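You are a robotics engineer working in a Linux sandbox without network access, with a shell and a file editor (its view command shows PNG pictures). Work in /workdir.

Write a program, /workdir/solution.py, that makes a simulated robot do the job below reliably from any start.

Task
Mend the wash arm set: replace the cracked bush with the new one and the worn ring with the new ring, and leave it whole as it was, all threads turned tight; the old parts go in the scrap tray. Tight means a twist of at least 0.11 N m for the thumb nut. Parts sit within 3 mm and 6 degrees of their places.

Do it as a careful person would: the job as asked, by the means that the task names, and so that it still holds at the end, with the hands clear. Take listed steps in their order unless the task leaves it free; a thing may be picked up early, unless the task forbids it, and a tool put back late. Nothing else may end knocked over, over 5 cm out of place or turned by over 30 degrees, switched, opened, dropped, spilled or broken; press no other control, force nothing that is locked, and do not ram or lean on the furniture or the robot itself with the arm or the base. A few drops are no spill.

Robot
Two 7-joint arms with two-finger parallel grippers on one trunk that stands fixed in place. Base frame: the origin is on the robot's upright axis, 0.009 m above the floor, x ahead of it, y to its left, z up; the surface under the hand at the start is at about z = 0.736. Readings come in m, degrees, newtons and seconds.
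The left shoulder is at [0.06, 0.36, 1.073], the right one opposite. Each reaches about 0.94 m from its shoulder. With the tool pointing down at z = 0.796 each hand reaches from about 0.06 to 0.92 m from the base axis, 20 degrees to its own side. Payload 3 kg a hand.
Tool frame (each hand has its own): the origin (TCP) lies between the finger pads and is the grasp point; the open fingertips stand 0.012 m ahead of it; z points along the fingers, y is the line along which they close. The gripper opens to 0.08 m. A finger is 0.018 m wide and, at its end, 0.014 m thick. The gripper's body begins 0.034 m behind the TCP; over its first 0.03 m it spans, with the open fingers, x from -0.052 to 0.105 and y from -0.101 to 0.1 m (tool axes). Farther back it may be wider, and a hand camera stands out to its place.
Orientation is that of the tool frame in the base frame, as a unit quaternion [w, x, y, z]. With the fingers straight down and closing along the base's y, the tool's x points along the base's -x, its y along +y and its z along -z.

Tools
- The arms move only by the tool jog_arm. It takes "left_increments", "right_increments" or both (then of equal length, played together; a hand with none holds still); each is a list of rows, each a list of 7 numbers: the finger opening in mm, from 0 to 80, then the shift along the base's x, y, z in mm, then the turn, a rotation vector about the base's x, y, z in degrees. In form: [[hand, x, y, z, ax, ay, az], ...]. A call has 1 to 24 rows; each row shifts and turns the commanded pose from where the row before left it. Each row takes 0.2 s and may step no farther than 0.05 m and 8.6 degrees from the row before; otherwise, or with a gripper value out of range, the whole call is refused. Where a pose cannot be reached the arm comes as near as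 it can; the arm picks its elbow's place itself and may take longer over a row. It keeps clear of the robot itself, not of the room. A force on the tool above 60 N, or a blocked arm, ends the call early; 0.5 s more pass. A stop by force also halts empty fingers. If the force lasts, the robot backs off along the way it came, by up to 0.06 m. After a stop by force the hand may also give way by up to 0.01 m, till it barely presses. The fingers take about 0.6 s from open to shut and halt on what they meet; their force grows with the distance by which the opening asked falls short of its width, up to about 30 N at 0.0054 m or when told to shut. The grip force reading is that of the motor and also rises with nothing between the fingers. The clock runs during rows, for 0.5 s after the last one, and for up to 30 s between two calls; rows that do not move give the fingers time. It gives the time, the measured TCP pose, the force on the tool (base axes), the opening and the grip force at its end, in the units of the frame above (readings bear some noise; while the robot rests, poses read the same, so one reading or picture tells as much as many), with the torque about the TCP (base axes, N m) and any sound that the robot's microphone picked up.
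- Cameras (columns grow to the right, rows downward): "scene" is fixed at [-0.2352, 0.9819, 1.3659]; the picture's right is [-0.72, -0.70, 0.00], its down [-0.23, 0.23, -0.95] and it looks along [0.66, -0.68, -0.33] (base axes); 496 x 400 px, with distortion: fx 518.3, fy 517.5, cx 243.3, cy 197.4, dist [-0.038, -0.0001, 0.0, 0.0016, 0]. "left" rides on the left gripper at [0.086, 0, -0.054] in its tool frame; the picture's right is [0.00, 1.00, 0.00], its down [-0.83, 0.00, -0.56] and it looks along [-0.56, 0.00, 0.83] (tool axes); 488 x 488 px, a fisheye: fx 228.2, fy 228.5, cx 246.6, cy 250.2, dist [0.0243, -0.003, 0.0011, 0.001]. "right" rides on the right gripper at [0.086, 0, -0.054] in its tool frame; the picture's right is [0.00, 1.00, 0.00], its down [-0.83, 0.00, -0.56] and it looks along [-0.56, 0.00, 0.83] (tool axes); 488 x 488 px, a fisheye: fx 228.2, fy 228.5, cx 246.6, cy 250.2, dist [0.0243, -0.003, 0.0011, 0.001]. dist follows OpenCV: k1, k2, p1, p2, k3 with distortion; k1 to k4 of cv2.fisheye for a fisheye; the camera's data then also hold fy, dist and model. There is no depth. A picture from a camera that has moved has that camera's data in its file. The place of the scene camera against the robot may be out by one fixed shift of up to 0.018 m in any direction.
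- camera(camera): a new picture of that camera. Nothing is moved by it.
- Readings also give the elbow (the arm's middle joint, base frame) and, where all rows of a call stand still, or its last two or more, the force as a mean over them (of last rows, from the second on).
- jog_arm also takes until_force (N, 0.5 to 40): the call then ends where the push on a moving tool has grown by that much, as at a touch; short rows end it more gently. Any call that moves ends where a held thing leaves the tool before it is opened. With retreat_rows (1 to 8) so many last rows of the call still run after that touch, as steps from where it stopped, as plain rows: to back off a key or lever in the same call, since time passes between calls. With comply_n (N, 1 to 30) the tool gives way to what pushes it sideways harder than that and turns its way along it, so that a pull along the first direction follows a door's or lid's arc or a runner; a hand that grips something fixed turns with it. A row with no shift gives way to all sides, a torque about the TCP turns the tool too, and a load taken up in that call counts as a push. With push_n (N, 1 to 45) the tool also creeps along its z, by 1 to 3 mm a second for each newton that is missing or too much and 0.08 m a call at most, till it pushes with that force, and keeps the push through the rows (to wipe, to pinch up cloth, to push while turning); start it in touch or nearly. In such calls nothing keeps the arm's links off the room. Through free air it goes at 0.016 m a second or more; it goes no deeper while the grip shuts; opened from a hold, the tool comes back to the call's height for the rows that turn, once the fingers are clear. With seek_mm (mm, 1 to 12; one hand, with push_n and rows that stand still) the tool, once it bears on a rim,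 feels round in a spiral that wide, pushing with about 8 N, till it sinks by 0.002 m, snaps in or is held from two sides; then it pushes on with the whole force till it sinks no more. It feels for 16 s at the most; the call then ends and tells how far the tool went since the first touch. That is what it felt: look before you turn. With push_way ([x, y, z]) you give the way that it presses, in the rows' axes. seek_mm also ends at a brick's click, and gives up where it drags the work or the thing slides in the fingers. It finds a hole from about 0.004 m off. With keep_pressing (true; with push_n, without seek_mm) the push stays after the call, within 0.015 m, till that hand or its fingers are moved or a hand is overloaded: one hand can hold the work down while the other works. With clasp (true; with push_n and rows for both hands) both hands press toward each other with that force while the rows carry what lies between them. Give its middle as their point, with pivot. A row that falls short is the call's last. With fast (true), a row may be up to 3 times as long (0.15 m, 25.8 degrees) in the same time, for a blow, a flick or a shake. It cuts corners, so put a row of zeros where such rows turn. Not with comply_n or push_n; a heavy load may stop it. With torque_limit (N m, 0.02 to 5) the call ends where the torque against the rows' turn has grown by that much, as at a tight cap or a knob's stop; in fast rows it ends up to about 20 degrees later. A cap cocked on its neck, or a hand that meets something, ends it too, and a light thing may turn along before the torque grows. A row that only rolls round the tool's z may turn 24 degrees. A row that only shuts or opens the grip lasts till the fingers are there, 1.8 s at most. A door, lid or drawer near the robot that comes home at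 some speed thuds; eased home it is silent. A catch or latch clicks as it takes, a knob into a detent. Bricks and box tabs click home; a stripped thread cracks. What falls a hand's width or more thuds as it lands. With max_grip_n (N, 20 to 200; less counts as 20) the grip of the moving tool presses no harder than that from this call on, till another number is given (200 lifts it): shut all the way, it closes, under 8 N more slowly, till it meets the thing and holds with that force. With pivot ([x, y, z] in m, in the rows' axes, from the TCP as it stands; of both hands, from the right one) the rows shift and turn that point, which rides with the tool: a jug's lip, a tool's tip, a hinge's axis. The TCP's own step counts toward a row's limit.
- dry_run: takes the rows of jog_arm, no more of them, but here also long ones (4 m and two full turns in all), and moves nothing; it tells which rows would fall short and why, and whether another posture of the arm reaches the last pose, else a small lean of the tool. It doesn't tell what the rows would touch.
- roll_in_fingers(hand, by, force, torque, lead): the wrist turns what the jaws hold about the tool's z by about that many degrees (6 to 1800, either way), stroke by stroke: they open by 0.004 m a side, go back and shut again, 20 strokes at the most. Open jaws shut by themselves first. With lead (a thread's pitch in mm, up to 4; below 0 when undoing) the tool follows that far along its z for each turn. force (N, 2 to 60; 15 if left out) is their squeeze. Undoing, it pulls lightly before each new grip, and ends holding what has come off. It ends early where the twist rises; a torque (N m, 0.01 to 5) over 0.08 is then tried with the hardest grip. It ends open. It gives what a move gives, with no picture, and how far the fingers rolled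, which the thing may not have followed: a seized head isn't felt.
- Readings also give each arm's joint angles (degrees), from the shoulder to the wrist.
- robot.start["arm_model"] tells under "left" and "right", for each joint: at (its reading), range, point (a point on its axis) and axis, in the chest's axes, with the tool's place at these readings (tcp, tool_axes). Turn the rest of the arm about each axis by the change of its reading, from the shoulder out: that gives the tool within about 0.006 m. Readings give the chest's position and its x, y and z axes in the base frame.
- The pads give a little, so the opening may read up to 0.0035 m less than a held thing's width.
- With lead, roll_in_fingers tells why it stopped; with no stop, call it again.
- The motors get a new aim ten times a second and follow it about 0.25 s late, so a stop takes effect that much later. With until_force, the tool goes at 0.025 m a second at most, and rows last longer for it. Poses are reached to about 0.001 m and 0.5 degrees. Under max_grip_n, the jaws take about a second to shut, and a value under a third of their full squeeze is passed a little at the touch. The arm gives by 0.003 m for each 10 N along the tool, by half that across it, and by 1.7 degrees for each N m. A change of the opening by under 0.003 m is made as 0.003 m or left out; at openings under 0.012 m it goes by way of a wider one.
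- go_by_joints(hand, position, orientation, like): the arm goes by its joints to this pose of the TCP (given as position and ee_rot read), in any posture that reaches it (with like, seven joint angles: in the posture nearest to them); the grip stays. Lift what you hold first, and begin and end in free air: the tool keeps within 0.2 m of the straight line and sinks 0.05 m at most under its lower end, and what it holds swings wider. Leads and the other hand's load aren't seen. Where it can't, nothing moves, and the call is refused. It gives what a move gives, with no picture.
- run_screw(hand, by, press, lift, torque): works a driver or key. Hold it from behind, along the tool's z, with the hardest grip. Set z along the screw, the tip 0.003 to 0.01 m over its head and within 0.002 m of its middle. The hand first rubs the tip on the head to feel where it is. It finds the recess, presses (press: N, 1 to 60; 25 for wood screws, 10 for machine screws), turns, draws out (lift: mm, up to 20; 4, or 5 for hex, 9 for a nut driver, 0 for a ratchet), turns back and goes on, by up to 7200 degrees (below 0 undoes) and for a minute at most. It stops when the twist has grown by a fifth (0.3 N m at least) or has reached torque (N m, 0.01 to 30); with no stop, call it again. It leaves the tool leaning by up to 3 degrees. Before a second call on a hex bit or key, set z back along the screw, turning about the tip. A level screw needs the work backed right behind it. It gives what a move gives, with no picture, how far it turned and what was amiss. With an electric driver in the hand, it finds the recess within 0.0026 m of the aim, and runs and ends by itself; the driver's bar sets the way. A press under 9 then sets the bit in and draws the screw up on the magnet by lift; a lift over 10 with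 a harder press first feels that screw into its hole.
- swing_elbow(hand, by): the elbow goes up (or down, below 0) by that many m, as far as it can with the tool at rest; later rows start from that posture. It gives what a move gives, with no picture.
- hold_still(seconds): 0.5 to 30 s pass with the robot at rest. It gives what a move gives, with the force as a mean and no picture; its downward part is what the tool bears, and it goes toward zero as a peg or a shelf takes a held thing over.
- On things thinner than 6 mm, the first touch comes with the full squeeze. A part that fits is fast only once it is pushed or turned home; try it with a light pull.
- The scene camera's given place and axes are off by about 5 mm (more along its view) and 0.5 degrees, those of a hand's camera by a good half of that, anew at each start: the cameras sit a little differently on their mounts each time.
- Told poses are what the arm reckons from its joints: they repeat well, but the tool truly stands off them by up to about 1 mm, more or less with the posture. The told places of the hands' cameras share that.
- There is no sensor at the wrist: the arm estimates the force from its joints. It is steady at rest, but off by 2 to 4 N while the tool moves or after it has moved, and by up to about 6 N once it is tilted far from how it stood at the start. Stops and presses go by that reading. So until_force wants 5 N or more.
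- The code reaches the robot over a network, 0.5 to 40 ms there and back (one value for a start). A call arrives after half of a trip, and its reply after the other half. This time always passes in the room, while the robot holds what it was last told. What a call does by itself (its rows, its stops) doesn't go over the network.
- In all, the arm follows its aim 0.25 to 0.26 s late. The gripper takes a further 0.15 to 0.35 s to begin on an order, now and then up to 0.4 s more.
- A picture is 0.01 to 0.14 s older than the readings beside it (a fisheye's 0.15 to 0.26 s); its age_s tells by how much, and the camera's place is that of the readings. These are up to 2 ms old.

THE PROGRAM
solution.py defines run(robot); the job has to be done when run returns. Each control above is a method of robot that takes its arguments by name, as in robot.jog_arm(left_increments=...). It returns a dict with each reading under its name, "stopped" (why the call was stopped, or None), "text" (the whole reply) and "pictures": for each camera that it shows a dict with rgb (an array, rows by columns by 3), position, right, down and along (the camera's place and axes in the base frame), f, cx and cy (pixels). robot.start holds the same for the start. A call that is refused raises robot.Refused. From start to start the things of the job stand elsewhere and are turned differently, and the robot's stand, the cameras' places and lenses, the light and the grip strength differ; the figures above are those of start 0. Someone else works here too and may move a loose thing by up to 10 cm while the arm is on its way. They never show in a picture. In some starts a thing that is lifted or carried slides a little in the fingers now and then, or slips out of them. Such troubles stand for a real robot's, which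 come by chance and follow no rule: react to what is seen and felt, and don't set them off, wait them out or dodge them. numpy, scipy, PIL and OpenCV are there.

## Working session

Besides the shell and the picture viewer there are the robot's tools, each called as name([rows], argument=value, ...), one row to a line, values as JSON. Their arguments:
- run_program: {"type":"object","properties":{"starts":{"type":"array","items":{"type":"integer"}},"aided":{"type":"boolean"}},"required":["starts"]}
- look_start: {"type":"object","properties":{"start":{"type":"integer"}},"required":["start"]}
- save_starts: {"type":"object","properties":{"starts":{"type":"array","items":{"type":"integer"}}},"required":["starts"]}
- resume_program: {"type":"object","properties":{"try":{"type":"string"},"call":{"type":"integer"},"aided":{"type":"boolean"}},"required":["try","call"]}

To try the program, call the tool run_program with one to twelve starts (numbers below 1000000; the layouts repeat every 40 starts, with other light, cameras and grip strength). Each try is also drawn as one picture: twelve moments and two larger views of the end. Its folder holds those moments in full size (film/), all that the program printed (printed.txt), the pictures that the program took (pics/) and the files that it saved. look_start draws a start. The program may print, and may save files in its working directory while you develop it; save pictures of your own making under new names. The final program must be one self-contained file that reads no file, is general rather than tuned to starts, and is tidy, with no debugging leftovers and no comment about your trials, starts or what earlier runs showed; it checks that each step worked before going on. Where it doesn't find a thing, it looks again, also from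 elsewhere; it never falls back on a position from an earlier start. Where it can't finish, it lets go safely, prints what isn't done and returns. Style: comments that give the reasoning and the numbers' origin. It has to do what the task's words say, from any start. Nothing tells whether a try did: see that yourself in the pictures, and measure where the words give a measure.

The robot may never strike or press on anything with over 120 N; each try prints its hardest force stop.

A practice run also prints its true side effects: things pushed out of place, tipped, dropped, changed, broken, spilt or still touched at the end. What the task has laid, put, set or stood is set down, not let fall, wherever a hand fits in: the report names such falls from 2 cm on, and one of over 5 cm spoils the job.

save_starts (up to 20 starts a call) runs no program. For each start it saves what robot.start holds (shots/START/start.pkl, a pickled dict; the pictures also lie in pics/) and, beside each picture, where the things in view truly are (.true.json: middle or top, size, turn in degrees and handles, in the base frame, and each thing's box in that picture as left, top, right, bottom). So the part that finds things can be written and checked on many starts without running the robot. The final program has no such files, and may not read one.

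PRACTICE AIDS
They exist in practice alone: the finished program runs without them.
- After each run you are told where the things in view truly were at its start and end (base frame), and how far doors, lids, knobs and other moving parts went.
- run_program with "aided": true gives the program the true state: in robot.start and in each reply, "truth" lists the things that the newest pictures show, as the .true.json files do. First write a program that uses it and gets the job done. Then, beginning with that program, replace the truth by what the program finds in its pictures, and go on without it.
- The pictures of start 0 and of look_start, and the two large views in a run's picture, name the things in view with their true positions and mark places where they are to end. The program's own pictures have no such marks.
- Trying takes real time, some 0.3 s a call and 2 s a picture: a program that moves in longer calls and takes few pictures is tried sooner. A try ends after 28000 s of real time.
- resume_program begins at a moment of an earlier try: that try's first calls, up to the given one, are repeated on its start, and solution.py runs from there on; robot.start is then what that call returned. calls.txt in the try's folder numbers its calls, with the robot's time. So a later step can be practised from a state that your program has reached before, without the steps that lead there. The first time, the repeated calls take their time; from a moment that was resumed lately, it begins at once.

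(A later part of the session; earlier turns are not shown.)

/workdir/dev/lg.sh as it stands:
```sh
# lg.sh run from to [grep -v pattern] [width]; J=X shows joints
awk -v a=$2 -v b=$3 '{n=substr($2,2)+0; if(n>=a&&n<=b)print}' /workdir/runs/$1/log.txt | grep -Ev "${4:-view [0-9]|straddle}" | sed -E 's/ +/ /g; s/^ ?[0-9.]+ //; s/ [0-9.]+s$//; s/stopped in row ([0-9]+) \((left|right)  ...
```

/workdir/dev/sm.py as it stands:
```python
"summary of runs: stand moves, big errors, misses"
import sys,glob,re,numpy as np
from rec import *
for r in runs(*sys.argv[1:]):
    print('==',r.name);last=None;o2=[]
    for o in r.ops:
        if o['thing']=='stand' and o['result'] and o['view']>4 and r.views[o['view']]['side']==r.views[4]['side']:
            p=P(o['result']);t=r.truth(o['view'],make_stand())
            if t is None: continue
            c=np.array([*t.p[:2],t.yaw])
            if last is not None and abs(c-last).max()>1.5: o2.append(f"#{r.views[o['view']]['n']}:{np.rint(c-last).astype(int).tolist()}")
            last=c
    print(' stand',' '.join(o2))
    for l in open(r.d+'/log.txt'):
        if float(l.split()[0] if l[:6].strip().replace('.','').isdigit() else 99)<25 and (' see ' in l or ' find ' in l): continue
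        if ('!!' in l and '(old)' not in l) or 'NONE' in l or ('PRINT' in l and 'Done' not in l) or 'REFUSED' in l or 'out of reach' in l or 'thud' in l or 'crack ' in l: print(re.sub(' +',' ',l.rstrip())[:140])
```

```bash
cd /workdir && python3 dev/sm.py '024*' | cut -c1-220; grep -n "PRINT\|FALLEN" runs/024_start50/log.txt | sed -E 's/ +/ /g' | cut -c1-150; sh dev/lg.sh 024_start50 8 75 'view|> str' 190 | cut -c1-190
```

```text
== 024_start40
 stand 
 132.9 #63 see steel rinse arm v18 g1 s 0.26 vis 0.80 [647.8 -44.4 892.1] err [ 0.7 -4.9 -1.9] yaw 0.6 tilt 2.3/0 !! 0.02s
 132.9 #63 see steel rinse arm v18 g1 s 0.08 vis 0.77 [648.3 -46.1 892. ] err [ 1.1 -5.9 -2.1] yaw 0.2 tilt 6.3/0 !! 0.02s
 132.9 #63 see steel rinse arm v18 g1 NONE [(0.18, 0.26)] 0.01s
 204.2 #114 see grey wash arm v28 g1 s 0.17 vis 0.56 [537.7 -92.3 879.5] err [ 0.1 -0.8 -13.6] yaw -0.2 tilt 6.4/0 !! 0.01s
 204.2 #114 see grey wash arm v28 g1 s 0.09 vis 0.63 [538.1 -95.1 877.9] err [ 0.6 -4.3 -15.3] yaw -0.2 tilt 9.1/0 !! 0.01s
 204.2 #114 see grey wash arm v28 g1 NONE [(0.23, 0.58)] 0.01s
 228.7 #130 see cracked bush v31 g1 s 0.41 vis 1.00 [484.3 157.8 886.2] err [-1. 3.9 -5.4] tilt 21.4/0 !! 0.01s
 228.7 #130 see cracked bush v31 g1 s 0.43 vis 1.00 [484. 158.3 887. ] err [-1.2 4.3 -4.6] tilt 23.1/0 !! 0.01s
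 228.7 #130 see cracked bush v31 g1 s 0.43 vis 1.00 [484. 158.3 886.9] err [-1.2 4.3 -4.8] tilt 23.1/0 !! 0.01s
 247.2 #141 PRINT Trying again: the cracked bush is not where it was.
 289.6 #174 see new bush v42 g1 s 0.42 vis 1.00 [776.2 32.4 885.5] err [ 2.8 1.3 -6.9] tilt 19.1/0 !! 0.01s
 289.6 #174 see new bush v42 g1 s 0.41 vis 1.00 [776.3 32.4 885.8] err [ 2.9 1.3 -6.7] tilt 19.4/0 !! 0.01s
 289.6 #174 see new bush v42 g1 NONE [(0.31, 0.99)] 0.01s
 314.3 #193 see grey wash arm v46 g1 s 0.26 vis 0.26 [712.5 15.2 906.5] err [ 0.2 -1.4 12.4] yaw -0.1 tilt 5.7/0 !! 0.01s
 314.3 #193 see grey wash arm v46 g1 s 0.15 vis 0.56 [711.8 18.4 880.7] err [ 0.2 -1.1 -13.4] yaw -0.0 tilt 6.2/0 !! 0.01s
 314.3 #193 see grey wash arm v46 g1 s 0.20 vis 0.37 [713.3 11.5 896.1] err [ 1. -4.9 2. ] yaw 0.3 tilt 6.8/0 !! 0.01s
 314.3 #193 see grey wash arm v46 g1 s 0.12 vis 0.63 [712. 17.9 879.1] err [ 0.5 -2.2 -15.1] yaw 0.0 tilt 9.1/0 !! 0.01s
 356.0 #228 see steel rinse arm v55 g1 NONE [(0.49, 0.24)] 0.01s
== 024_start41
 stand 
 133.3 #64 see steel rinse arm v18 g1 NONE [(0.32, 0.71)] 0.02s
 133.3 #64 see steel rinse arm v18 g1 NONE [(0.3, 0.69)] 0.02s
 152.4 #80 see worn ring v21 g1 s 0.45 vis 1.00 [ 593. -136.1 880.3] err [ 1.2 0.9 -13.8] tilt 45.3/0 !! 0.01s
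 152.4 #80 see worn ring v21 g1 s 0.68 vis 1.00 [ 592.9 -135.5 880.7] err [ 1.2 1.5 -13.4] tilt 46.0/0 !! 0.01s
 172.6 #96 see grey wash arm v24 g1 s 0.34 vis 0.31 [430.5 116.8 888.5] err [-0.4 -0.1 -5.5] yaw -0.2 tilt 3.8/0 !! 0.01s
 172.6 #96 see grey wash arm v24 g1 s 0.26 vis 0.29 [430.9 110.6 900.5] err [-0.2 -3.7 6.4] yaw 0.7 tilt 7.0/0 !! 0.01s
 172.6 #96 see grey wash arm v24 g1 s 0.10 vis 0.55 [430.4 118.8 874.4] err [ -0.5 0.5 -19.7] yaw -0.2 tilt 9.6/0 !! 0.01s
 172.6 #96 see grey wash arm v24 g1 s 0.26 vis 0.29 [430.9 110.6 900.8] err [-0.2 -3.6 6.7] yaw 0.7 tilt 7.2/0 !! 0.01s
 194.7 #111 jog_ l 4 [ -5.2 -137.4 0.2 -0. -0. -30.6] -> [676.9 -2.5 909.6] o 30.7 F [1.8 1.8 0.4] M [-0.15, 0.27, 0.11] stopped in row 4 (l
 194.7 #111 PRINT Trying again: the cracked bush slipped out of the fingers.
 266.6 #155 see new bush v37 g1 s 0.42 vis 1.00 [685.6 143.5 888.9] err [ 1.6 4.7 -4.7] tilt 21.7/0 !! 0.01s
 266.6 #155 see new bush v37 g1 s 0.42 vis 1.00 [685.6 143.6 889. ] err [ 1.6 4.7 -4.6] tilt 22.0/0 !! 0.01s
 266.6 #155 see new bush v37 g1 s 0.42 vis 1.00 [685.7 143.8 889.5] err [ 1.7 4.9 -4.1] tilt 23.0/0 !! 0.01s
 266.6 #155 see new bush v37 g1 s 0.33 vis 1.00 [684.3 139.6 898.8] err [-0.1 -0.5 4.5] tilt 32.6/0 !! 0.01s
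 290.7 #174 see grey wash arm v41 g1 s 0.20 vis 0.28 [623.8 129.5 901.5] err [ 0.7 -2.8 5.4] yaw -1.4 tilt 7.1/0 !! 0.01s
 290.7 #174 see grey wash arm v41 g1 s 0.21 vis 0.36 [623.4 132.9 885.7] err [ 0.4 -1.8 -10.3] yaw -1.1 tilt 2.9/0 !! 0.01s
 290.7 #174 see grey wash arm v41 g1 s 0.17 vis 0.34 [623.6 132.3 889.1] err [ 0.6 -1.8 -6.9] yaw -1.1 tilt 0.2/0 !! 0.01s
 290.7 #174 see grey wash arm v41 g1 s 0.17 vis 0.34 [623.6 132.3 889.1] err [ 0.6 -1.8 -6.9] yaw -1.1 tilt 0.2/0 !! 0.01s
 290.7 #174 see grey wash arm v41 g1 s 0.22 vis 0.34 [623.3 136.4 885.5] err [ 0.4 1. -10.6] yaw -0.3 tilt 5.5/0 !! 0.01s
 290.7 #174 see grey wash arm v41 g1 s 0.20 vis 0.28 [623.8 129.5 901.5] err [ 0.7 -2.8 5.4] yaw -1.4 tilt 7.1/0 !! 0.01s
 290.7 #174 see grey wash arm v41 g1 s 0.09 vis 0.52 [623.3 135.9 876.9] err [ 0.5 -1.7 -19.6] yaw -0.4 tilt 15.1/0 !! 0.01s
 332.2 #209 see steel rinse arm v50 g1 NONE [(0.18, 0.29)] 0.01s
 332.2 #209 see steel rinse arm v50 g1 s 0.20 vis 0.73 [683.3 132.3 891.3] err [ 0.2 -4.1 -2.7] yaw 0.0 tilt 2.9/0 !! 0.02s
== 024_start42
 stand 
 135.2 #65 see steel rinse arm v18 g1 s 0.07 vis 0.77 [602.7 93.9 907.5] err [-0.3 -5.8 -1.6] yaw -0.3 tilt 6.9/0 !! 0.02s
 135.2 #65 see steel rinse arm v18 g1 NONE [(0.26, 0.51)] 0.01s
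 154.3 #81 see worn ring v21 g1 s 0.65 vis 1.00 [ 633.5 -115. 903.3] err [ 0.6 10.1 -6.7] tilt 44.8/0 !! 0.01s
 174.8 #97 see grey wash arm v24 g1 s 0.20 vis 0.53 [484.6 111.8 901.7] err [-0.3 -0.5 -8.3] yaw 0.5 tilt 5.3/0 !! 0.01s
 174.8 #97 see grey wash arm v24 g1 s 0.12 vis 0.61 [484.5 113.4 897.1] err [ -0.4 0.3 -13. ] yaw 0.3 tilt 8.6/0 !! 0.01s
 174.8 #97 see grey wash arm v24 g1 s 0.21 vis 0.28 [484.5 106.8 921.5] err [-0.4 -2.7 11.5] yaw -0.1 tilt 6.5/0 !! 0.01s
 174.8 #97 see grey wash arm v24 g1 NONE [(0.32, 0.52)] 0.01s
 197.2 #113 see cracked bush v27 g1 s 0.30 vis 1.00 [681.5 5.6 901.9] err [ 2. 1.8 -6.5] tilt 16.7/0 !! 0.01s
 197.2 #113 see cracked bush v27 g1 s 0.30 vis 1.00 [682.3 6.8 903.2] err [ 2.5 2.6 -5.3] tilt 20.4/0 !! 0.01s
 197.2 #113 see cracked bush v27 g1 s 0.30 vis 1.00 [682.4 6.9 903.4] err [ 2.6 2.7 -5.1] tilt 20.9/0 !! 0.01s
 197.2 #113 see cracked bush v27 g1 s 0.26 vis 1.00 [683.2 7.9 902.7] err [ 3.1 3.4 -6. ] tilt 24.3/0 !! 0.01s
 197.2 #113 see cracked bush v27 g1 NONE [(0.31, 1.0)] 0.01s
 254.1 #149 see new bush v35 g1 s 0.38 vis 1.00 [740.8 147.6 901.4] err [ 1.6 2.4 -7. ] tilt 18.2/1 !! 0.01s
 254.1 #149 see new bush v35 g1 s 0.36 vis 1.00 [741.2 148.4 903.2] err [ 1.9 2.9 -5.3] tilt 21.0/1 !! 0.01s
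 254.1 #149 see new bush v35 g1 s 0.36 vis 1.00 [741.2 148.4 902.9] err [ 1.8 2.9 -5.7] tilt 20.8/1 !! 0.01s
 254.1 #149 see new bush v35 g1 s 0.36 vis 1.00 [741.3 148.5 903.3] err [ 1.9 3. -5.2] tilt 21.4/1 !! 0.01s
 254.1 #149 see new bush v35 g1 s 0.32 vis 1.00 [742.1 150.1 901.8] err [ 2.5 4. -7. ] tilt 25.8/1 !! 0.01s
 278.4 #168 see grey wash arm v39 g1 s 0.26 vis 0.34 [677.6 139.4 910.6] err [ 0.5 -4.1 0.6] yaw 0.0 tilt 1.7/0 !! 0.01s
 278.4 #168 see grey wash arm v39 g1 s 0.19 vis 0.33 [677.5 137.1 907.3] err [ 0.5 -7.8 -2.7] yaw 0.6 tilt 3.5/0 !! 0.01s
 278.4 #168 see grey wash arm v39 g1 s 0.13 vis 0.58 [677.5 144.4 897.7] err [ 0.4 -1. -12.4] yaw 0.5 tilt 5.8/0 !! 0.01s
 278.4 #168 see grey wash arm v39 g1 s 0.20 vis 0.37 [677.5 138.5 912.9] err [ 0.4 -4. 2.8] yaw 0.3 tilt 6.3/0 !! 0.01s
 278.4 #168 see grey wash arm v39 g1 s 0.07 vis 0.64 [677.5 145.8 894.6] err [ 0.5 -0.3 -15.6] yaw 0.5 tilt 8.5/0 !! 0.01s
 278.4 #168 see grey wash arm v39 g1 s 0.10 vis 0.37 [677.6 135.1 913.3] err [ 0.6 -6.8 3.2] yaw 0.2 tilt 8.7/0 !! 0.01s
 302.3 #186 see new ring v44 g1 s 0.23 vis 0.95 [737.2 141.9 903.6] err [ 0.2 -4.3 -7.8] tilt 36.2/19 !! 0.01s
 302.3 #186 see new ring v44 g1 s 0.26 vis 0.98 [737.3 140.2 905.8] err [ 0.3 -4.8 -4.9] tilt 25.9/19 !! 0.01s
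 302.3 #186 see new ring v44 g1 s 0.28 vis 0.98 [737.2 140.6 906. ] err [ 0.2 -4.5 -4.7] tilt 26.1/19 !! 0.01s
 305.9 #189 see new ring v45 g1 s 0.29 vis 0.97 [662.5 16.5 907. ] err [ 4.1 0.4 -4. ] tilt 30.8/19 !! 0.01s
 347.4 #223 see steel rinse arm v53 g1 s 0.13 vis 0.78 [737.7 134.5 907.6] err [-0.4 -7.2 -2.5] yaw -0.6 tilt 6.8/0 !! 0.02s
 347.4 #223 see steel rinse arm v53 g1 s 0.11 vis 0.78 [737.6 134.4 907.6] err [-0.4 -7.2 -2.5] yaw -0.6 tilt 7.1/0 !! 0.02s
 347.4 #223 see steel rinse arm v53 g1 s 0.06 vis 0.76 [737.6 132.4 906.8] err [-0.4 -8.4 -3.4] yaw -0.5 tilt 11.5/0 !! 0.02s
== 024_start43
 stand 
 133.7 #64 see steel rinse arm v18 g1 s 0.12 vis 0.73 [592.1 38.3 901.5] err [ 0.1 5.7 -2.5] yaw -0.4 tilt 3.3/1 !! 0.01s
 133.7 #64 see steel rinse arm v18 g1 NONE [(0.28, 0.73)] 0.01s
 177.5 #96 see grey wash arm v24 g1 s 0.32 vis 0.29 [464.8 -38.5 908.2] err [0.7 3.2 4.2] yaw 0.7 tilt 5.3/0 !! 0.01s
 177.5 #96 see grey wash arm v24 g1 s 0.35 vis 0.36 [464.2 -43.4 896.7] err [ 0.3 0.2 -7.3] yaw 0.1 tilt 2.3/0 !! 0.01s
 177.5 #96 see grey wash arm v24 g1 s 0.35 vis 0.36 [464.2 -43.4 896.7] err [ 0.3 0.2 -7.3] yaw 0.1 tilt 2.3/0 !! 0.01s
 177.5 #96 see grey wash arm v24 g1 s 0.32 vis 0.29 [464.8 -38.5 908.8] err [0.6 3.2 4.7] yaw 0.7 tilt 5.5/0 !! 0.01s
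 177.5 #96 see grey wash arm v24 g1 NONE [(0.2, 0.78)] 0.01s
 177.5 #96 see grey wash arm v24 g1 s 0.35 vis 0.36 [464.2 -43.4 896.6] err [ 0.3 0.2 -7.4] yaw 0.1 tilt 2.4/0 !! 0.01s
 177.5 #96 see grey wash arm v24 g1 s 0.29 vis 0.39 [464. -44.7 894.3] err [ 0.2 -0.3 -9.8] yaw -0.3 tilt 5.6/0 !! 0.01s
 177.5 #96 see grey wash arm v24 g1 s 0.13 vis 0.50 [463.7 -46.9 889.9] err [ 0. -1.6 -14.3] yaw 0.0 tilt 9.8/0 !! 0.01s
 200.5 #112 see cracked bush v27 g1 s 0.42 vis 1.00 [ 710.3 -164.7 897.3] err [ 3.8 -2.3 -5.2] tilt 21.0/0 !! 0.01s
 200.5 #112 see cracked bush v27 g1 s 0.41 vis 1.00 [ 710.4 -164.9 897.8] err [ 3.9 -2.3 -4.8] tilt 21.6/0 !! 0.01s
 243.5 #149 see new bush v35 g1 s 0.31 vis 0.97 [ 694.3 -154.3 894. ] err [ 0.5 6.6 -8.1] tilt 6.6/0 !! 0.01s
 243.5 #149 see new bush v35 g1 s 0.32 vis 0.97 [ 694.3 -154.4 894. ] err [ 0.5 6.5 -8. ] tilt 6.6/0 !! 0.01s
 289.5 #185 see grey wash arm v43 g1 s 0.22 vis 0.33 [662.2 -12.4 900.5] err [ 1.1 2.8 -4.5] yaw -0.1 tilt 0.6/0 !! 0.01s
 289.5 #185 see grey wash arm v43 g1 s 0.22 vis 0.33 [662.2 -12.4 900.5] err [ 1.1 2.8 -4.5] yaw -0.1 tilt 0.6/0 !! 0.01s
 289.5 #185 see grey wash arm v43 g1 s 0.26 vis 0.37 [661.7 -15.4 897.6] err [ 0.7 0.1 -7.4] yaw -0.1 tilt 2.2/0 !! 0.01s
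 289.5 #185 see grey wash arm v43 g1 s 0.36 vis 0.29 [662.4 -9.3 908.1] err [1.2 4.7 3.1] yaw 0.3 tilt 4.5/0 !! 0.01s
 289.5 #185 see grey wash arm v43 g1 NONE [(0.2, 0.78)] 0.01s
 289.5 #185 see grey wash arm v43 g1 s 0.18 vis 0.46 [661.5 -16.6 892.1] err [ 0.5 -0.2 -13. ] yaw -0.5 tilt 5.9/0 !! 0.01s
 289.5 #185 see grey wash arm v43 g1 NONE [(0.16, 0.78)] 0.01s
 313.0 #203 see new ring v48 g1 s 0.42 vis 0.96 [721.1 -18.9 898.8] err [ 0.2 3.7 -4.2] tilt 5.4/0 !! 0.01s
 332.8 #220 see steel rinse arm v52 g1 s 0.15 vis 0.74 [721.6 -16.7 902.5] err [ 0.5 4.8 -2.5] yaw -0.3 tilt 2.5/0 !! 0.01s
 332.8 #220 see steel rinse arm v52 g1 s 0.06 vis 0.74 [722.2 -10.7 899.8] err [ 1.1 10.3 -5.2] yaw -0.5 tilt 5.1/0 !! 0.01s
 332.8 #220 see steel rinse arm v52 g1 NONE [(0.25, 0.71)] 0.01s
== 024_start44
 stand 
 132.5 #55 see thumb nut v16 g1 NONE [(0.31, 0.98)] 0.01s
 149.4 #71 see steel rinse arm v19 g1 s -0.07 vis 0.25 [665.3 130. 903.7] err [-0.2 0.3 -6. ] yaw -0.6 tilt 31.9/1 !! 0.01s
 149.4 #71 see steel rinse arm v19 g1 NONE [(0.32, 0.81)] 0.01s
 168.5 #87 see worn ring v22 g1 s 0.11 vis 0.99 [540.5 128.6 897.5] err [ 1. -0.3 -10.3] tilt 42.3/0 !! 0.01s
 220.1 #122 see grey wash arm v29 g1 s 0.31 vis 0.49 [545.4 120.9 908.6] err [ 1.5 -4.4 -0.4] yaw -0.5 tilt 1.4/0 !! 0.01s
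 220.1 #122 see grey wash arm v29 g1 NONE [(0.32, 0.49)] 0.01s
 220.1 #122 see grey wash arm v29 g1 NONE [(0.32, 0.59)] 0.01s
 220.1 #122 see grey wash arm v29 g1 s 0.24 vis 0.50 [546.1 118.8 908.8] err [ 1.8 -5. -0.2] yaw -0.6 tilt 4.7/0 !! 0.01s
 220.1 #122 see grey wash arm v29 g1 NONE [(0.33, 0.49)] 0.01s
 243.6 #138 see cracked bush v32 g1 s 0.37 vis 1.00 [468.9 140.5 901.4] err [ 3.2 2.5 -7.1] tilt 19.3/0 !! 0.01s
 243.6 #138 see cracked bush v32 g1 s 0.37 vis 1.00 [468.9 140.7 901.4] err [ 3.2 2.6 -7.1] tilt 19.7/0 !! 0.01s
 243.6 #138 see cracked bush v32 g1 s 0.35 vis 1.00 [469.1 140.9 901.2] err [ 3.3 2.8 -7.3] tilt 20.6/0 !! 0.01s
 243.6 #138 see cracked bush v32 g1 s 0.32 vis 1.00 [469.6 141.5 900.7] err [ 3.6 3.1 -7.9] tilt 22.4/0 !! 0.01s
 243.6 #138 see cracked bush v32 g1 NONE [(0.26, 1.0)] 0.01s
 297.4 #174 see new bush v40 g1 s 0.34 vis 1.00 [792.5 198.9 900.5] err [ 2.7 1.9 -7. ] tilt 19.8/0 !! 0.01s
 297.4 #174 see new bush v40 g1 s 0.32 vis 1.00 [793. 199.3 900.7] err [ 2.9 2.2 -6.8] tilt 21.6/0 !! 0.01s
 321.1 #194 see grey wash arm v44 g1 s 0.27 vis 0.44 [731. 172.7 910.4] err [ 0.8 -5. 1.4] yaw -0.5 tilt 5.5/0 !! 0.01s
 321.1 #194 see grey wash arm v44 g1 NONE [(0.32, 0.49)] 0.01s
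 321.1 #194 see grey wash arm v44 g1 s 0.22 vis 0.45 [731.4 170.7 910.5] err [ 1. -6.5 1.3] yaw -0.2 tilt 7.6/0 !! 0.01s
 362.6 #229 see steel rinse arm v53 g1 NONE [(0.6, 0.25)] 0.01s
 362.6 #229 see steel rinse arm v53 g1 NONE [(0.33, 0.79)] 0.02s
== 024_start45
 stand 
 137.9 #63 see steel rinse arm v18 g1 s 0.25 vis 0.71 [565.1 -98.3 894.7] err [ 1.1 5.3 -2.3] yaw -0.7 tilt 2.3/0 !! 0.01s
 137.9 #63 see steel rinse arm v18 g1 s 0.21 vis 0.71 [565.3 -97.3 894.4] err [ 1.2 6. -2.6] yaw -0.9 tilt 4.0/0 !! 0.01s
 137.9 #63 see steel rinse arm v18 g1 s 0.09 vis 0.70 [566.1 -93.7 895.4] err [ 1.7 8.2 -1.9] yaw -1.6 tilt 11.4/0 !! 0.01s
 179.6 #95 see grey wash arm v24 g1 s 0.29 vis 0.33 [489.7 -98.5 886.7] err [ 0. -0.1 -9.4] yaw -0.1 tilt 5.9/0 !! 0.01s
 179.6 #95 see grey wash arm v24 g1 s 0.21 vis 0.27 [491. -92.4 908.6] err [ 0.6 2.7 12.5] yaw -0.7 tilt 7.8/0 !! 0.01s
 179.6 #95 see grey wash arm v24 g1 s 0.16 vis 0.49 [489.4 -99.8 877.3] err [ -0.1 -0.6 -18.9] yaw -0.2 tilt 9.4/0 !! 0.01s
 179.6 #95 see grey wash arm v24 g1 s 0.12 vis 0.54 [ 489. -101.6 874.4] err [ -0.3 -1.8 -21.9] yaw -0.2 tilt 12.0/0 !! 0.01s
 265.6 #162 see new ring v39 g1 s 0.37 vis 0.99 [711.3 -56.6 892.1] err [-0.6 1.3 -4.4] tilt 38.4/0 !! 0.01s
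 265.6 #162 see new ring v39 g1 s 0.36 vis 0.98 [711.3 -56.6 891.9] err [-0.7 1.3 -4.7] tilt 38.4/0 !! 0.01s
 265.6 #162 see new ring v39 g1 s 0.35 vis 0.97 [711. -56. 893.1] err [-0.4 1.3 -4.1] tilt 46.9/0 !! 0.01s
 265.6 #162 see new ring v39 g1 s 0.26 vis 0.99 [716.1 -61.6 891.4] err [-1. 1.5 -4.2] tilt 24.7/0 !! 0.01s
 287.3 #180 see grey wash arm v43 g1 s 0.31 vis 0.33 [ 753.3 -149.7 887.6] err [ 0.6 -0.2 -9.5] yaw -0.0 tilt 6.0/0 !! 0.01s
 287.3 #180 see grey wash arm v43 g1 NONE [(0.21, 0.78)] 0.01s
 287.3 #180 see grey wash arm v43 g1 s 0.27 vis 0.28 [ 754.7 -143.3 903.7] err [1.3 3.3 6.6] yaw -1.0 tilt 5.7/0 !! 0.01s
 287.3 #180 see grey wash arm v43 g1 s 0.18 vis 0.49 [ 752.9 -150.9 878.5] err [ 0.4 -0.6 -18.7] yaw -0.1 tilt 9.4/0 !! 0.01s
 301.1 #191 find new ring v47 s 0.82 [690.3 -11. 745.7] err [ 9.3 -18.1 0.7] tilt 0.6/0 !! 0.06s
 301.1 #191 PRINT Trying again: the new ring is not where it was.
 335.7 #223 see steel rinse arm v55 g1 s 0.23 vis 0.71 [ 813.1 -155.3 894.3] err [ 1. 5.3 -2.7] yaw -0.8 tilt 2.5/0 !! 0.02s
 335.7 #223 see steel rinse arm v55 g1 s 0.14 vis 0.71 [ 813.6 -153.8 893.8] err [ 1.4 6.3 -3.2] yaw -0.6 tilt 4.9/0 !! 0.02s
 335.7 #223 see steel rinse arm v55 g1 NONE [(0.31, 0.71)] 0.02s
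== 024_start46
 stand 
 134.2 #66 see steel rinse arm v18 g1 NONE [(0.17, 0.26)] 0.01s
 154.7 #82 see worn ring v21 g1 s 0.24 vis 1.00 [ 622.8 -121.4 894.6] err [-3.1 1.9 -9.7] tilt 46.9/0 !! 0.01s
 154.7 #82 see worn ring v21 g1 NONE [(0.29, 0.98)] 0.01s
 205.5 #117 see grey wash arm v28 g1 s 0.37 vis 0.29 [474.9 33.1 907.1] err [-1.1 -0.1 -5.9] yaw -0.3 tilt 0.8/3 !! 0.01s
< truncated lines 156-242 >
...0.01s
 434.7 #282 see grey wash arm v65 g1 NONE [(0.25, 0.77)] 0.01s
 434.7 #282 see grey wash arm v65 g1 s 0.23 vis 0.28 [743.1 -37.3 903.2] err [0.8 3.2 6.1] yaw 0.9 tilt 6.3/0 !! 0.01s
 434.7 #282 see grey wash arm v65 g1 NONE [(0.16, 0.77)] 0.01s
 434.7 #282 see grey wash arm v65 g1 s 0.23 vis 0.28 [743.1 -37.2 903.8] err [0.8 3.2 6.7] yaw 0.9 tilt 6.7/0 !! 0.01s
 476.5 #318 see steel rinse arm v74 g1 s 0.16 vis 0.70 [801.2 -47.2 894.5] err [ 0.8 5.8 -1.6] yaw -0.5 tilt 6.1/1 !! 0.02s
 476.5 #318 see steel rinse arm v74 g1 s 0.09 vis 0.70 [801.8 -43.7 892.7] err [ 1.3 8.9 -3.4] yaw -0.7 tilt 7.6/1 !! 0.02s
== 024_start50
 stand #321:[0, 1, -14]
 131.1 #52 find new ring v16 s 0.79 [508.3 210.7 745.7] err [-5.7 -3.3 -6.3] tilt 0.3/0 !! 0.02s
 137.6 #57 find thumb nut v17 NONE 0.06s
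 137.6 #57 PRINT Trying again: the thumb nut is not where it was laid.
 139.6 #60 find thumb nut v18 NONE 0.06s
 144.5 #62 jog_ l 17 [-26.7 -29.3 -0. -0. -0. 139.8] -> [694.4 301.8 918. ] o 80.0 F [1.7 0.5 1.9] M [0.09, 0.31, -0.02] thud J [ 10 26 -5 1
 210.2 #94 PRINT Trying again: the thumb nut had to be turned over first.
 212.2 #97 find stand v27 NONE 0.41s
 238.3 #110 find new ring v31 s 0.75 [509.6 210.3 746. ] err [-4.4 -3.6 -6. ] tilt 0.8/0 !! 0.02s
 248.3 #119 find new ring v33 s 0.77 [508.9 209.9 745.9] err [-5.1 -4. -6.1] tilt 0.8/0 !! 0.02s
 257.4 #127 find new ring v35 s 0.87 [509.7 216.5 746.1] err [-4.3 2.5 -5.9] tilt 0.2/0 !! 0.02s
 265.7 #135 see steel rinse arm v36 g1 s 0.02 vis 0.26 [569.3 45.3 894.4] err [ -1.1 -4. -10.5] yaw 0.0 tilt 34.7/0 !! 0.01s
 265.7 #135 see steel rinse arm v36 g1 NONE [(0.33, 0.76)] 0.01s
 284.9 #151 see worn ring v39 g1 s 0.42 vis 1.00 [ 585.3 -187.4 890.2] err [ -0.1 2.7 -14.9] tilt 45.5/0 !! 0.01s
 284.9 #151 see worn ring v39 g1 s 0.41 vis 1.00 [ 585.3 -187. 890.6] err [ -0. 3. -14.5] tilt 45.5/0 !! 0.01s
 294.4 #159 find new ring v41 s 0.95 [509. 214.6 746.1] err [-5. 0.6 -5.9] tilt 0.4/0 !! 0.02s
 305.6 #167 see grey wash arm v42 g1 s 0.32 vis 0.29 [449.4 17.5 907.1] err [-0.6 -1.7 4.1] yaw 0.1 tilt 3.3/0 !! 0.01s
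 305.6 #167 see grey wash arm v42 g1 s 0.15 vis 0.53 [449.6 22. 892. ] err [ -0.5 0.3 -11.1] yaw -0.5 tilt 7.0/0 !! 0.01s
 305.6 #167 see grey wash arm v42 g1 s 0.13 vis 0.63 [449.7 22.7 889.2] err [ -0.5 0.6 -13.9] yaw -0.3 tilt 8.7/0 !! 0.01s
 305.6 #167 see grey wash arm v42 g1 NONE [(0.29, 0.52)] 0.01s
 305.6 #167 find new ring v42 s 0.78 [515.4 215.7 746.7] err [ 1.4 1.7 -5.3] tilt 0.4/0 !! 0.02s
 318.2 #175 find new ring v44 s 0.86 [509.7 218.9 746.2] err [-4.3 4.9 -5.8] tilt 0.5/0 !! 0.02s
 328.9 #183 see cracked bush v45 g1 s 0.29 vis 1.00 [642.4 -56.1 895.5] err [ 3.3 2.9 -6. ] tilt 20.5/0 !! 0.01s
 328.9 #183 see cracked bush v45 g1 s 0.30 vis 1.00 [642.9 -55.6 897.2] err [ 3.6 3.2 -4.5] tilt 23.0/0 !! 0.01s
 328.9 #183 see cracked bush v45 g1 NONE [(0.32, 1.0)] 0.01s
 328.9 #183 see cracked bush v45 g1 s 0.29 vis 1.00 [642.8 -55.7 896.6] err [ 3.6 3.2 -5. ] tilt 22.5/0 !! 0.01s
 382.0 #219 see new bush v53 g1 s 0.34 vis 1.00 [708.8 78.1 894.8] err [ 2.3 2.9 -7.7] tilt 19.1/1 !! 0.01s
 382.0 #219 see new bush v53 g1 s 0.33 vis 1.00 [709.4 79. 897. ] err [ 2.7 3.5 -5.6] tilt 22.5/1 !! 0.01s
 382.0 #219 see new bush v53 g1 s 0.33 vis 1.00 [709.5 79.1 897.2] err [ 2.7 3.5 -5.4] tilt 22.8/1 !! 0.01s
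 382.0 #219 see new bush v53 g1 s 0.32 vis 1.00 [709.7 79.5 897.1] err [ 2.9 3.7 -5.6] tilt 24.1/1 !! 0.01s
 382.0 #219 see new bush v53 g1 s 0.30 vis 0.98 [712.3 83.3 891.7] err [ 4.7 6.5 -11.8] tilt 34.8/1 !! 0.01s
 406.5 #238 see grey wash arm v57 g1 s 0.10 vis 0.53 [646.3 77.3 890.9] err [ 0.3 -0.1 -14.2] yaw -0.4 tilt 5.9/0 !! 0.01s
 406.5 #238 see grey wash arm v57 g1 s 0.21 vis 0.39 [646.3 76.5 898.8] err [ 0.3 -0.1 -6.2] yaw -0.5 tilt 2.4/0 !! 0.01s
 406.5 #238 see grey wash arm v57 g1 NONE [(0.29, 0.65)] 0.01s
 406.5 #238 see grey wash arm v57 g1 s 0.20 vis 0.28 [646. 71.3 910.5] err [ 0.2 -3.2 5.4] yaw -1.3 tilt 6.4/0 !! 0.01s
 406.5 #238 see grey wash arm v57 g1 s 0.17 vis 0.60 [646.6 81.2 880.1] err [ 0.5 2. -25.2] yaw -0.3 tilt 13.2/0 !! 0.01s
 449.2 #273 see steel rinse arm v66 g1 NONE [(0.27, 0.72)] 0.01s
 449.2 #273 see steel rinse arm v66 g1 NONE [(0.3, 0.73)] 0.01s
== 024_start65
 stand 
 115.9 #47 see thumb nut v15 g1 NONE [(0.25, 1.0)] 0.01s
 134.2 #63 see steel rinse arm v18 g1 s 0.15 vis 0.76 [ 654.7 -120.8 891.3] err [-2.1 6.6 -2.7] yaw 0.2 tilt 3.5/0 !! 0.01s
 134.2 #63 see steel rinse arm v18 g1 NONE [(0.3, 0.75)] 0.01s
 178.2 #95 see grey wash arm v24 g1 s 0.23 vis 0.35 [526.6 -89. 891.8] err [-0.5 -0.4 -5.2] yaw 0.5 tilt 2.6/0 !! 0.01s
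 178.2 #95 see grey wash arm v24 g1 s 0.23 vis 0.42 [526.9 -90. 887.4] err [-0.4 -0.6 -9.6] yaw 0.8 tilt 5.7/0 !! 0.01s
 178.2 #95 see grey wash arm v24 g1 s 0.10 vis 0.60 [527.1 -91. 879.1] err [ -0.4 -0.9 -18.1] yaw 0.6 tilt 8.7/0 !! 0.01s
 178.2 #95 see grey wash arm v24 g1 s 0.13 vis 0.61 [527.8 -93.6 875.4] err [ 0.1 -2.6 -22. ] yaw 1.0 tilt 12.6/0 !! 0.01s
 178.2 #95 see grey wash arm v24 g1 s 0.28 vis 0.29 [525.3 -84.2 904.3] err [-1.3 2.3 7.3] yaw 1.4 tilt 6.3/0 !! 0.01s
 199.2 #107 PRINT Trying again: the cracked bush slipped out of the fingers.
 262.4 #157 see new bush v38 g1 s 0.39 vis 1.00 [778.2 -40.8 887.1] err [ 3.7 -1.7 -6.4] tilt 20.3/0 !! 0.01s
 262.4 #157 see new bush v38 g1 s 0.39 vis 1.00 [778.4 -40.9 887.5] err [ 3.8 -1.7 -6. ] tilt 21.0/0 !! 0.01s
 262.4 #157 see new bush v38 g1 s 0.31 vis 1.00 [783.1 -43.3 881.9] err [ 7.1 -3.5 -12.5] tilt 33.3/0 !! 0.01s
 287.1 #176 see grey wash arm v42 g1 s 0.24 vis 0.38 [712.9 -52.7 889. ] err [ 0.6 -0.1 -6.1] yaw -0.2 tilt 2.8/0 !! 0.01s
 287.1 #176 see grey wash arm v42 g1 s 0.24 vis 0.46 [713.1 -53.7 885.1] err [ 0.6 -0.4 -10. ] yaw -0.2 tilt 5.7/0 !! 0.01s
 287.1 #176 see grey wash arm v42 g1 s 0.14 vis 0.63 [713.4 -54.8 876.7] err [ 0.7 -0.7 -18.5] yaw -0.0 tilt 8.8/0 !! 0.01s
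 287.1 #176 see grey wash arm v42 g1 s 0.30 vis 0.29 [712.8 -52.1 900.1] err [ 1. -0.9 5. ] yaw -0.2 tilt 3.4/0 !! 0.01s
 287.1 #176 see grey wash arm v42 g1 s 0.10 vis 0.57 [711.8 -47.3 880.2] err [ -0.9 7.3 -15. ] yaw -0.6 tilt 11.0/0 !! 0.01s
 287.1 #176 see grey wash arm v42 g1 NONE [(0.16, 0.78)] 0.01s
 331.1 #211 see steel rinse arm v51 g1 s 0.20 vis 0.73 [769.7 -32.6 892.7] err [-1.1 4.6 -2.4] yaw 0.2 tilt 4.0/0 !! 0.02s
 331.1 #211 see steel rinse arm v51 g1 NONE [(0.3, 0.7)] 0.02s
 351.3 #229 see thumb nut v56 g1 NONE [(0.25, 1.0)] 0.01s
132: 137.6 #57 PRINT Trying again: the thumb nut is not where it was laid.
147: 152.0 #69 FALLEN thumb nut [19, 20, 21] err [-0.2 0.8 0.2] tilt 92.6/90 10.9s
156: 177.4 #79 FALLEN thumb nut [22, 23, 24] err [-0.6 0. -0.2] tilt 90.1/90 11.0s
188: 210.2 #94 PRINT Trying again: the thumb nut had to be turned over first.
202: 224.3 #106 FALLEN thumb nut [28, 29, 30] err [ 0.1 -0. -0.5] tilt 0.3/0 10.9s
714: 578.6 #332 PRINT Done: the set is whole and tight, and the old parts are in the tray.
#9 l 24 [-47.2 5. 48. 0 -0.1 199.6] -> [656.5 73.5 964.5] o 80.0 F [ 1.6 -0.2 0.5] 
#10 l 1 [-2. 0.2 2. 0 0 8.3] -> [655.1 73.9 965.7] o 80.0 F [-0.1 -0.9 1.2] 
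#11 find stand v5 s 0.44 [707.7 70.7 749.8] err [ 1.7 -0.3 -9.7] yaw 1.5 !!
#11 find scrap tray v0 s 0.59 [ 578.3 -235.5 751.9] err [-3.7 -3.5 -0.1] yaw 0.1
#11 find scrap tray v1 s 0.79 [ 581.5 -230.2 751.9] err [-0.5 1.8 -0.1] yaw 0.6
#11 find scrap tray v2 s 0.70 [ 580.3 -229.7 751.9] err [-1.7 2.3 -0.1] yaw 0.6
#11 find scrap tray v3 s 0.62 [ 581. -228.6 751.9] err [-1. 3.4 -0.1] yaw -1.0
#11 find scrap tray v4 NONE
#11 find new bush v0 s 0.73 [550.1 296. 751.9] err [-0.9 -2. -0.1] tilt 0.2/0
#11 find new bush v1 s 0.52 [549.5 298.9 752. ] err [-1.5 0.8 0 ] tilt 0.4/0
#11 find new bush v2 s 0.79 [551.3 300.2 751.9] err [ 0.3 2. -0.1] tilt 1.1/0
#11 find new bush v3 NONE
#11 find new bush v4 s 0.79 [551.5 299.8 751.8] err [ 0.5 1.7 -0.2] tilt 0.5/0
#11 find new ring v0 s 0.80 [512.9 212.3 752. ] err [-1.2 -1.6 0 ] tilt 0.5/0
#11 find new ring v1 s 0.70 [511.6 220.6 745.9] err [-2.4 6.5 -6.1] tilt 0.7/0 !!
#11 find new ring v2 s 0.85 [514. 215.8 751.7] err [-0.1 1.8 -0.3] tilt 0.7/0
#11 find new ring v3 s 0.80 [514.4 215.2 751.7] err [ 0.5 1.2 -0.3] tilt 0.5/0
#11 find new ring v4 s 0.71 [507.2 220.6 745.6] err [-6.9 6.7 -6.4] tilt 0.5/0 !!
#11 > lay_aside thumb nut
#11 > pick_up thumb nut left 0
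#11 > unscrew
#12 l 24 [ 48. -2.7 -46. 0.1 0 -199.4] -> [702.8 71.1 920.4] o 48.0 F [ 0 -1.8 0.4] 
#13 l 1 [ 2. -0.1 -1.9 0 0 -8.3] -> [704.4 70.8 917.8] o 48.0 F [ 2.1 -1.1 0.4] 
#14 find stand v6 s 0.82 [705.8 71.4 751.9] err [-0.2 0.4 -0.6] yaw 0.7
#14 see thumb nut v6 g1 s 0.74 vis 1.00 [705.7 71.6 872.7] err [-0.3 0.6 -0.3]
#14 > descend left 16
#15 l 1 [ 0.6 0.3 -13.2 -0.1 0.1 0 ] -> [705.9 70.4 905.6] o 48.0 F [1. 0.1 1.2] 
#16 l 1 [ 0 0.4 -16.3 0 0 -0.1] {uf: 7} -> [705.2 71.5 888.7] o 48.0 F [1.3 0.1 0.9] 
#17 l 2 [ 0 0 0.1 0 0 20 ] {'torque_limit': 5} -> [705.2 71.4 888.8] o 35.2 F [ 1.3 -0.4 2. ] 
#18 l 2 [ 0 0 0 0 0 -20.] -> [705.1 71.2 889.1] o 48.0 F [ 1.6 -0.5 0.7] 
#19 find stand v7 s 0.79 [705.8 71.2 751.9] err [-0.2 0.2 -0.6] yaw 0.7
#19 see thumb nut v7 g1 s 0.63 vis 1.00 [705.7 71.3 873. ] err [-0.3 0.3 0 ]
#20 l 13 [ 0 0 0.9 0.2 0 264. ] {'torque_limit': 0.4} -> [706.2 72.1 890.1] o 34.2 F [ 3.2 -2.4 1. ] 
#21 l 13 [ 0 0 0 -0.2 0 -263.9] -> [705. 71.1 889.8] o 48.2 F [ 1. -0.1 -0.1] 
#22 find stand v8 s 0.80 [705.7 71.2 751.9] err [-0.3 0.2 -0.6] yaw 0.8
#22 see thumb nut v8 g1 s 0.63 vis 1.00 [705.6 71.3 873.7] err [-0.4 0.3 -0.3]
#23 l 13 [ 0 0 0.9 0.3 0.1 264. ] {'torque_limit': 0.4} -> [706.1 71.8 890.9] o 34.2 F [ 3.3 -1.5 1.2] 
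#24 l 13 [ 0 0 0 -0.3 -0.1 -264. ] -> [705.6 71.3 891.4] o 48.2 F [1.8 0.7 1.4] 
#25 find stand v9 s 0.80 [705.8 71.2 751.9] err [-0.2 0.2 -0.6] yaw 0.7
#25 see thumb nut v9 g1 s 0.69 vis 1.00 [705.7 71.3 874.5] err [-0.3 0.3 -0.5]
#26 l 13 [ 0 0 0.9 0.3 0.1 264. ] {'torque_limit': 0.4} -> [706. 71.6 892.2] o 34.8 F [-0.2 -0.3 0.9] 
#27 l 13 [ 0 0 0 -0.3 -0.1 -264. ] -> [705.8 72.4 892. ] o 47.8 F [ 0.3 -0.5 0.9] 
#28 find stand v10 s 0.80 [705.8 71.5 751.9] err [-0.2 0.5 -0.6] yaw 0.8
#28 see thumb nut v10 g1 s 0.68 vis 1.00 [705.7 71.4 875.7] err [-0.3 0.4 -0.3]
#29 l 13 [ 0 0 0.9 0.2 0.2 264. ] {'torque_limit': 0.4} -> [706.4 71.9 893. ] o 35.2 F [ 5.4 -1.5 1.5] 
#30 l 13 [ 0 0 0 -0.2 -0.2 -264. ] -> [705.5 72. 894.1] o 48.0 F [ 0.6 0.6 -0.2] 
#31 find stand v11 s 0.81 [705.8 71.3 751.9] err [-0.2 0.3 -0.6] yaw 0.8
#31 see thumb nut v11 g1 s 0.65 vis 1.00 [705.7 71.4 876.6] err [-0.3 0.4 -0.4]
#32 l 13 [ 0 0 0.9 0.4 0.4 264. ] {'torque_limit': 0.4} -> [706.2 72. 894.7] o 35.0 F [ 5.2 -0.8 -0.5] 
#33 l 13 [ 0 0 0 -0.4 -0.4 -263.9] -> [705.5 71.9 894.7] o 48.0 F [1.2 0.4 2. ] 
#34 find stand v12 s 0.81 [705.7 71.6 751.9] err [-0.3 0.6 -0.6] yaw 0.7
#34 see thumb nut v12 g1 s 0.65 vis 1.00 [705.6 71.5 877.4] err [-0.4 0.5 -0.6]
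#35 l 13 [ 0 0 0.9 0.6 0.4 264. ] {'torque_limit': 0.4} -> [706.2 72.1 895.7] o 34.4 F [ 3.7 -2.3 -0.5] 
#36 l 13 [ 0 0 0 -0.6 -0.4 -264. ] -> [705.6 72. 896.4] o 48.4 F [-0.1 0.1 2.4] 
#37 find stand v13 s 0.80 [705.9 71.4 751.9] err [-0.1 0.4 -0.6] yaw 0.7
#37 see thumb nut v13 g1 s 0.65 vis 1.00 [705.6 71.5 878.2] err [-0.4 0.5 -0.8]
#38 l 13 [ 0 0 0.9 0.7 0.6 264. ] {'torque_limit': 0.4} -> [706.1 72. 897.3] o 34.2 F [ 5.3 -0.5 1.8] 
#39 l 13 [ 0 0 0 -0.7 -0.6 -264. ] -> [704.8 71.8 897.7] o 48.2 F [0.2 1.1 1. ] 
#40 find stand v14 s 0.81 [705.5 72.2 751.9] err [-0.5 0.2 -0.6] yaw -0.2
#40 see thumb nut v14 g1 s 0.66 vis 1.00 [705.7 72. 879.7] err [-0.3 0 -0.3]
#41 l 13 [ 0 0 0.9 0.4 0.2 264. ] {'torque_limit': 0.4} -> [705.9 72.3 898.2] o 34.8 F [-1.4 1.6 1. ] 
#42 l 1 [ 0 0 6.5 0 -0.1 0 ] {uf: 6} -> [705.9 72.3 898.2] o 34.8 F [-0.6 -0.4 -0.1] STOP1 force on the tool changed by as much as was asked 
#43 l 1 [ 0 0 -0.5 0 0 0 ] -> [705.9 72.3 898.2] o 34.8 F [-1.4 1.1 1. ] 
#44 l 13 [ 0 0 0 0 0.1 -263.9] -> [705.5 71.8 898.5] o 47.6 F [ 2.7 -0.8 0.7] 
#45 find stand v15 s 0.80 [705.2 71.8 751.9] err [-0.8 -0.2 -0.6] yaw -0.2
#45 see thumb nut v15 g1 s 0.67 vis 1.00 [705.2 71.7 880.5] err [-0.8 -0.3 -0.5]
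#46 l 13 [ 0 0 0.9 0 -0.2 264. ] {'torque_limit': 0.4} -> [706.3 71.9 899.4] o 35.2 F [-0.1 0.7 1. ] 
#47 l 1 [ 0 0 6.5 0 0 0 ] {uf: 6} -> [705.8 72. 905.7] o 35.2 F [ 0 0.6 -0.5] 
#47 > lift left
#48 l 1 [0 0 8. 0 0 0.] {uf: 12} -> [705.9 72.1 913.6] o 35.2 F [ 0.1 -0.8 -0.6] 
#49 l 1 [0 0 4.5 0 0 0 ] -> [706.2 71.8 918.3] o 35.2 F [ 2.1 0.5 -1.5] 
#49 > lay_down left left 0
#49 > carry_to left 12
#51 l 18 [ 15.3 259.6 -0.1 0 0 -146.8] -> [721.5 330.9 918. ] o 35.0 F [-0.4 0 2.2] 
#52 see thumb nut v16 g1 s 0.74 vis 0.99 [721.8 330.8 899.3] err [-0.2 -0.2 -0.7] tilt 0.3/0
#52 see thumb nut v16 g1 s 0.73 vis 0.99 [721.7 330.5 899.2] err [-0.2 -0.4 -0.8] tilt 0.4/0
#52 see thumb nut v16 g1 s 0.73 vis 0.99 [721.7 330.5 899.2] err [-0.2 -0.4 -0.8] tilt 0.4/0
#52 see thumb nut v16 g1 s 0.73 vis 0.99 [721.7 330.5 899.1] err [-0.2 -0.5 -0.9] tilt 0.4/0
#52 see thumb nut v16 g1 s 0.74 vis 0.99 [721.8 330.7 899.3] err [-0.2 -0.3 -0.7] tilt 0.3/0
#52 see thumb nut v16 g1 s 0.74 vis 0.99 [721.7 330.4 899.1] err [-0.2 -0.5 -0.9] tilt 0.5/0
#52 see thumb nut v16 g1 s 0.74 vis 0.99 [721.8 330.8 899.3] err [-0.2 -0.2 -0.7] tilt 0.3/0
#52 see thumb nut v16 g1 s 0.72 vis 0.99 [721.7 330.1 899. ] err [-0.2 -0.8 -1. ] tilt 0.8/0
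#52 see thumb nut v16 g1 s 0.73 vis 1.00 [721.8 331.1 899.5] err [-0.2 0.1 -0.5] tilt 0.5/0
#52 find new bush v16 s 0.79 [551.3 299.3 751.8] err [ 0.4 1.3 -0.2] tilt 0.6/0
#52 find new ring v16 s 0.79 [508.3 210.7 745.7] err [-5.7 -3.3 -6.3] tilt 0.3/0 !!
#52 > set_down left 12
#53 l 7 [ 0 0 -133.3 0 0 0 ] -> [721.7 330.6 785.1] o 35.0 F [ 1. -0.1 0.3] 
#54 l 2 [ -0.1 0.1 -25.8 0 0 -0.1] {uf: 7} -> [721.8 330.9 769.8] o 35.0 F [ 0.7 -1.5 -0.1] STOP2 force on the tool changed by as much as was asked 
#55 l 1 [0 0 0 0 0 0.] -> [721.7 330.9 769.9] o 48.0 F [ 0.7 -1.8 -0.6] 
#56 l 4 [ -0.1 0.1 148.1 0 0 0 ] -> [721.1 330.9 916.6] o 48.0 F [ 0.5 0.5 -0.2] 
#57 find thumb nut v17 NONE
#57 PRINT Trying again: the thumb nut is not where it was laid.
#57 > recover thumb nut
#58 l 1 [0 0 0 0 0 0.] -> [721.4 330.7 916.8] o 48.0 F [0.3 0.2 0.2] 
#59 l 1 [ 0 0 0.3 0 0 0 ] -> [721.3 330.6 917.9] o 48.0 F [-0.3 0.1 0.3] 
#60 find stand v18 s 0.34 [705.1 72.3 751.9] err [-0.9 0.3 -0.6] yaw -0.8
#60 find thumb nut v18 NONE
#60 > search_fallen thumb nut
#60 > look_round 
#62 l 17 [-26.7 -29.3 0 0 0 139.8] -> [694.4 301.8 918. ] o 80.0 F [1.7 0.5 1.9] thud 
#65 l 12 [ 4. 61.2 0 0 0 -100 ] -> [698.6 363.7 918.2] o 80.0 F [1.8 0 0.8] 
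#68 l 15 [ 63.4 -28.1 -0.1 0 0.1 -120 ] -> [761.2 334.5 917.8] o 80.0 F [ 0.4 -1.2 1.1] 
#69 FALLEN thumb nut [19, 20, 21] err [-0.2 0.8 0.2] tilt 92.6/90
#69 > look_round 
#71 l 24 [-180.1 -132.4 0 -0.1 -0.1 195.6] -> [581.2 203.1 917.8] o 80.0 F [ 1.7 0.5 -0.9] 
#72 l 3 [-22.5 -16.5 0 0 0 24.4] -> [558.1 186.5 918. ] o 80.0 F [ 1.5 0.1 -0.3] 
#75 l 12 [ 4.2 61.1 0 0 0.1 -100 ] -> [562.9 247.3 917.9] o 80.0 F [0.4 0.2 0.4] 
```

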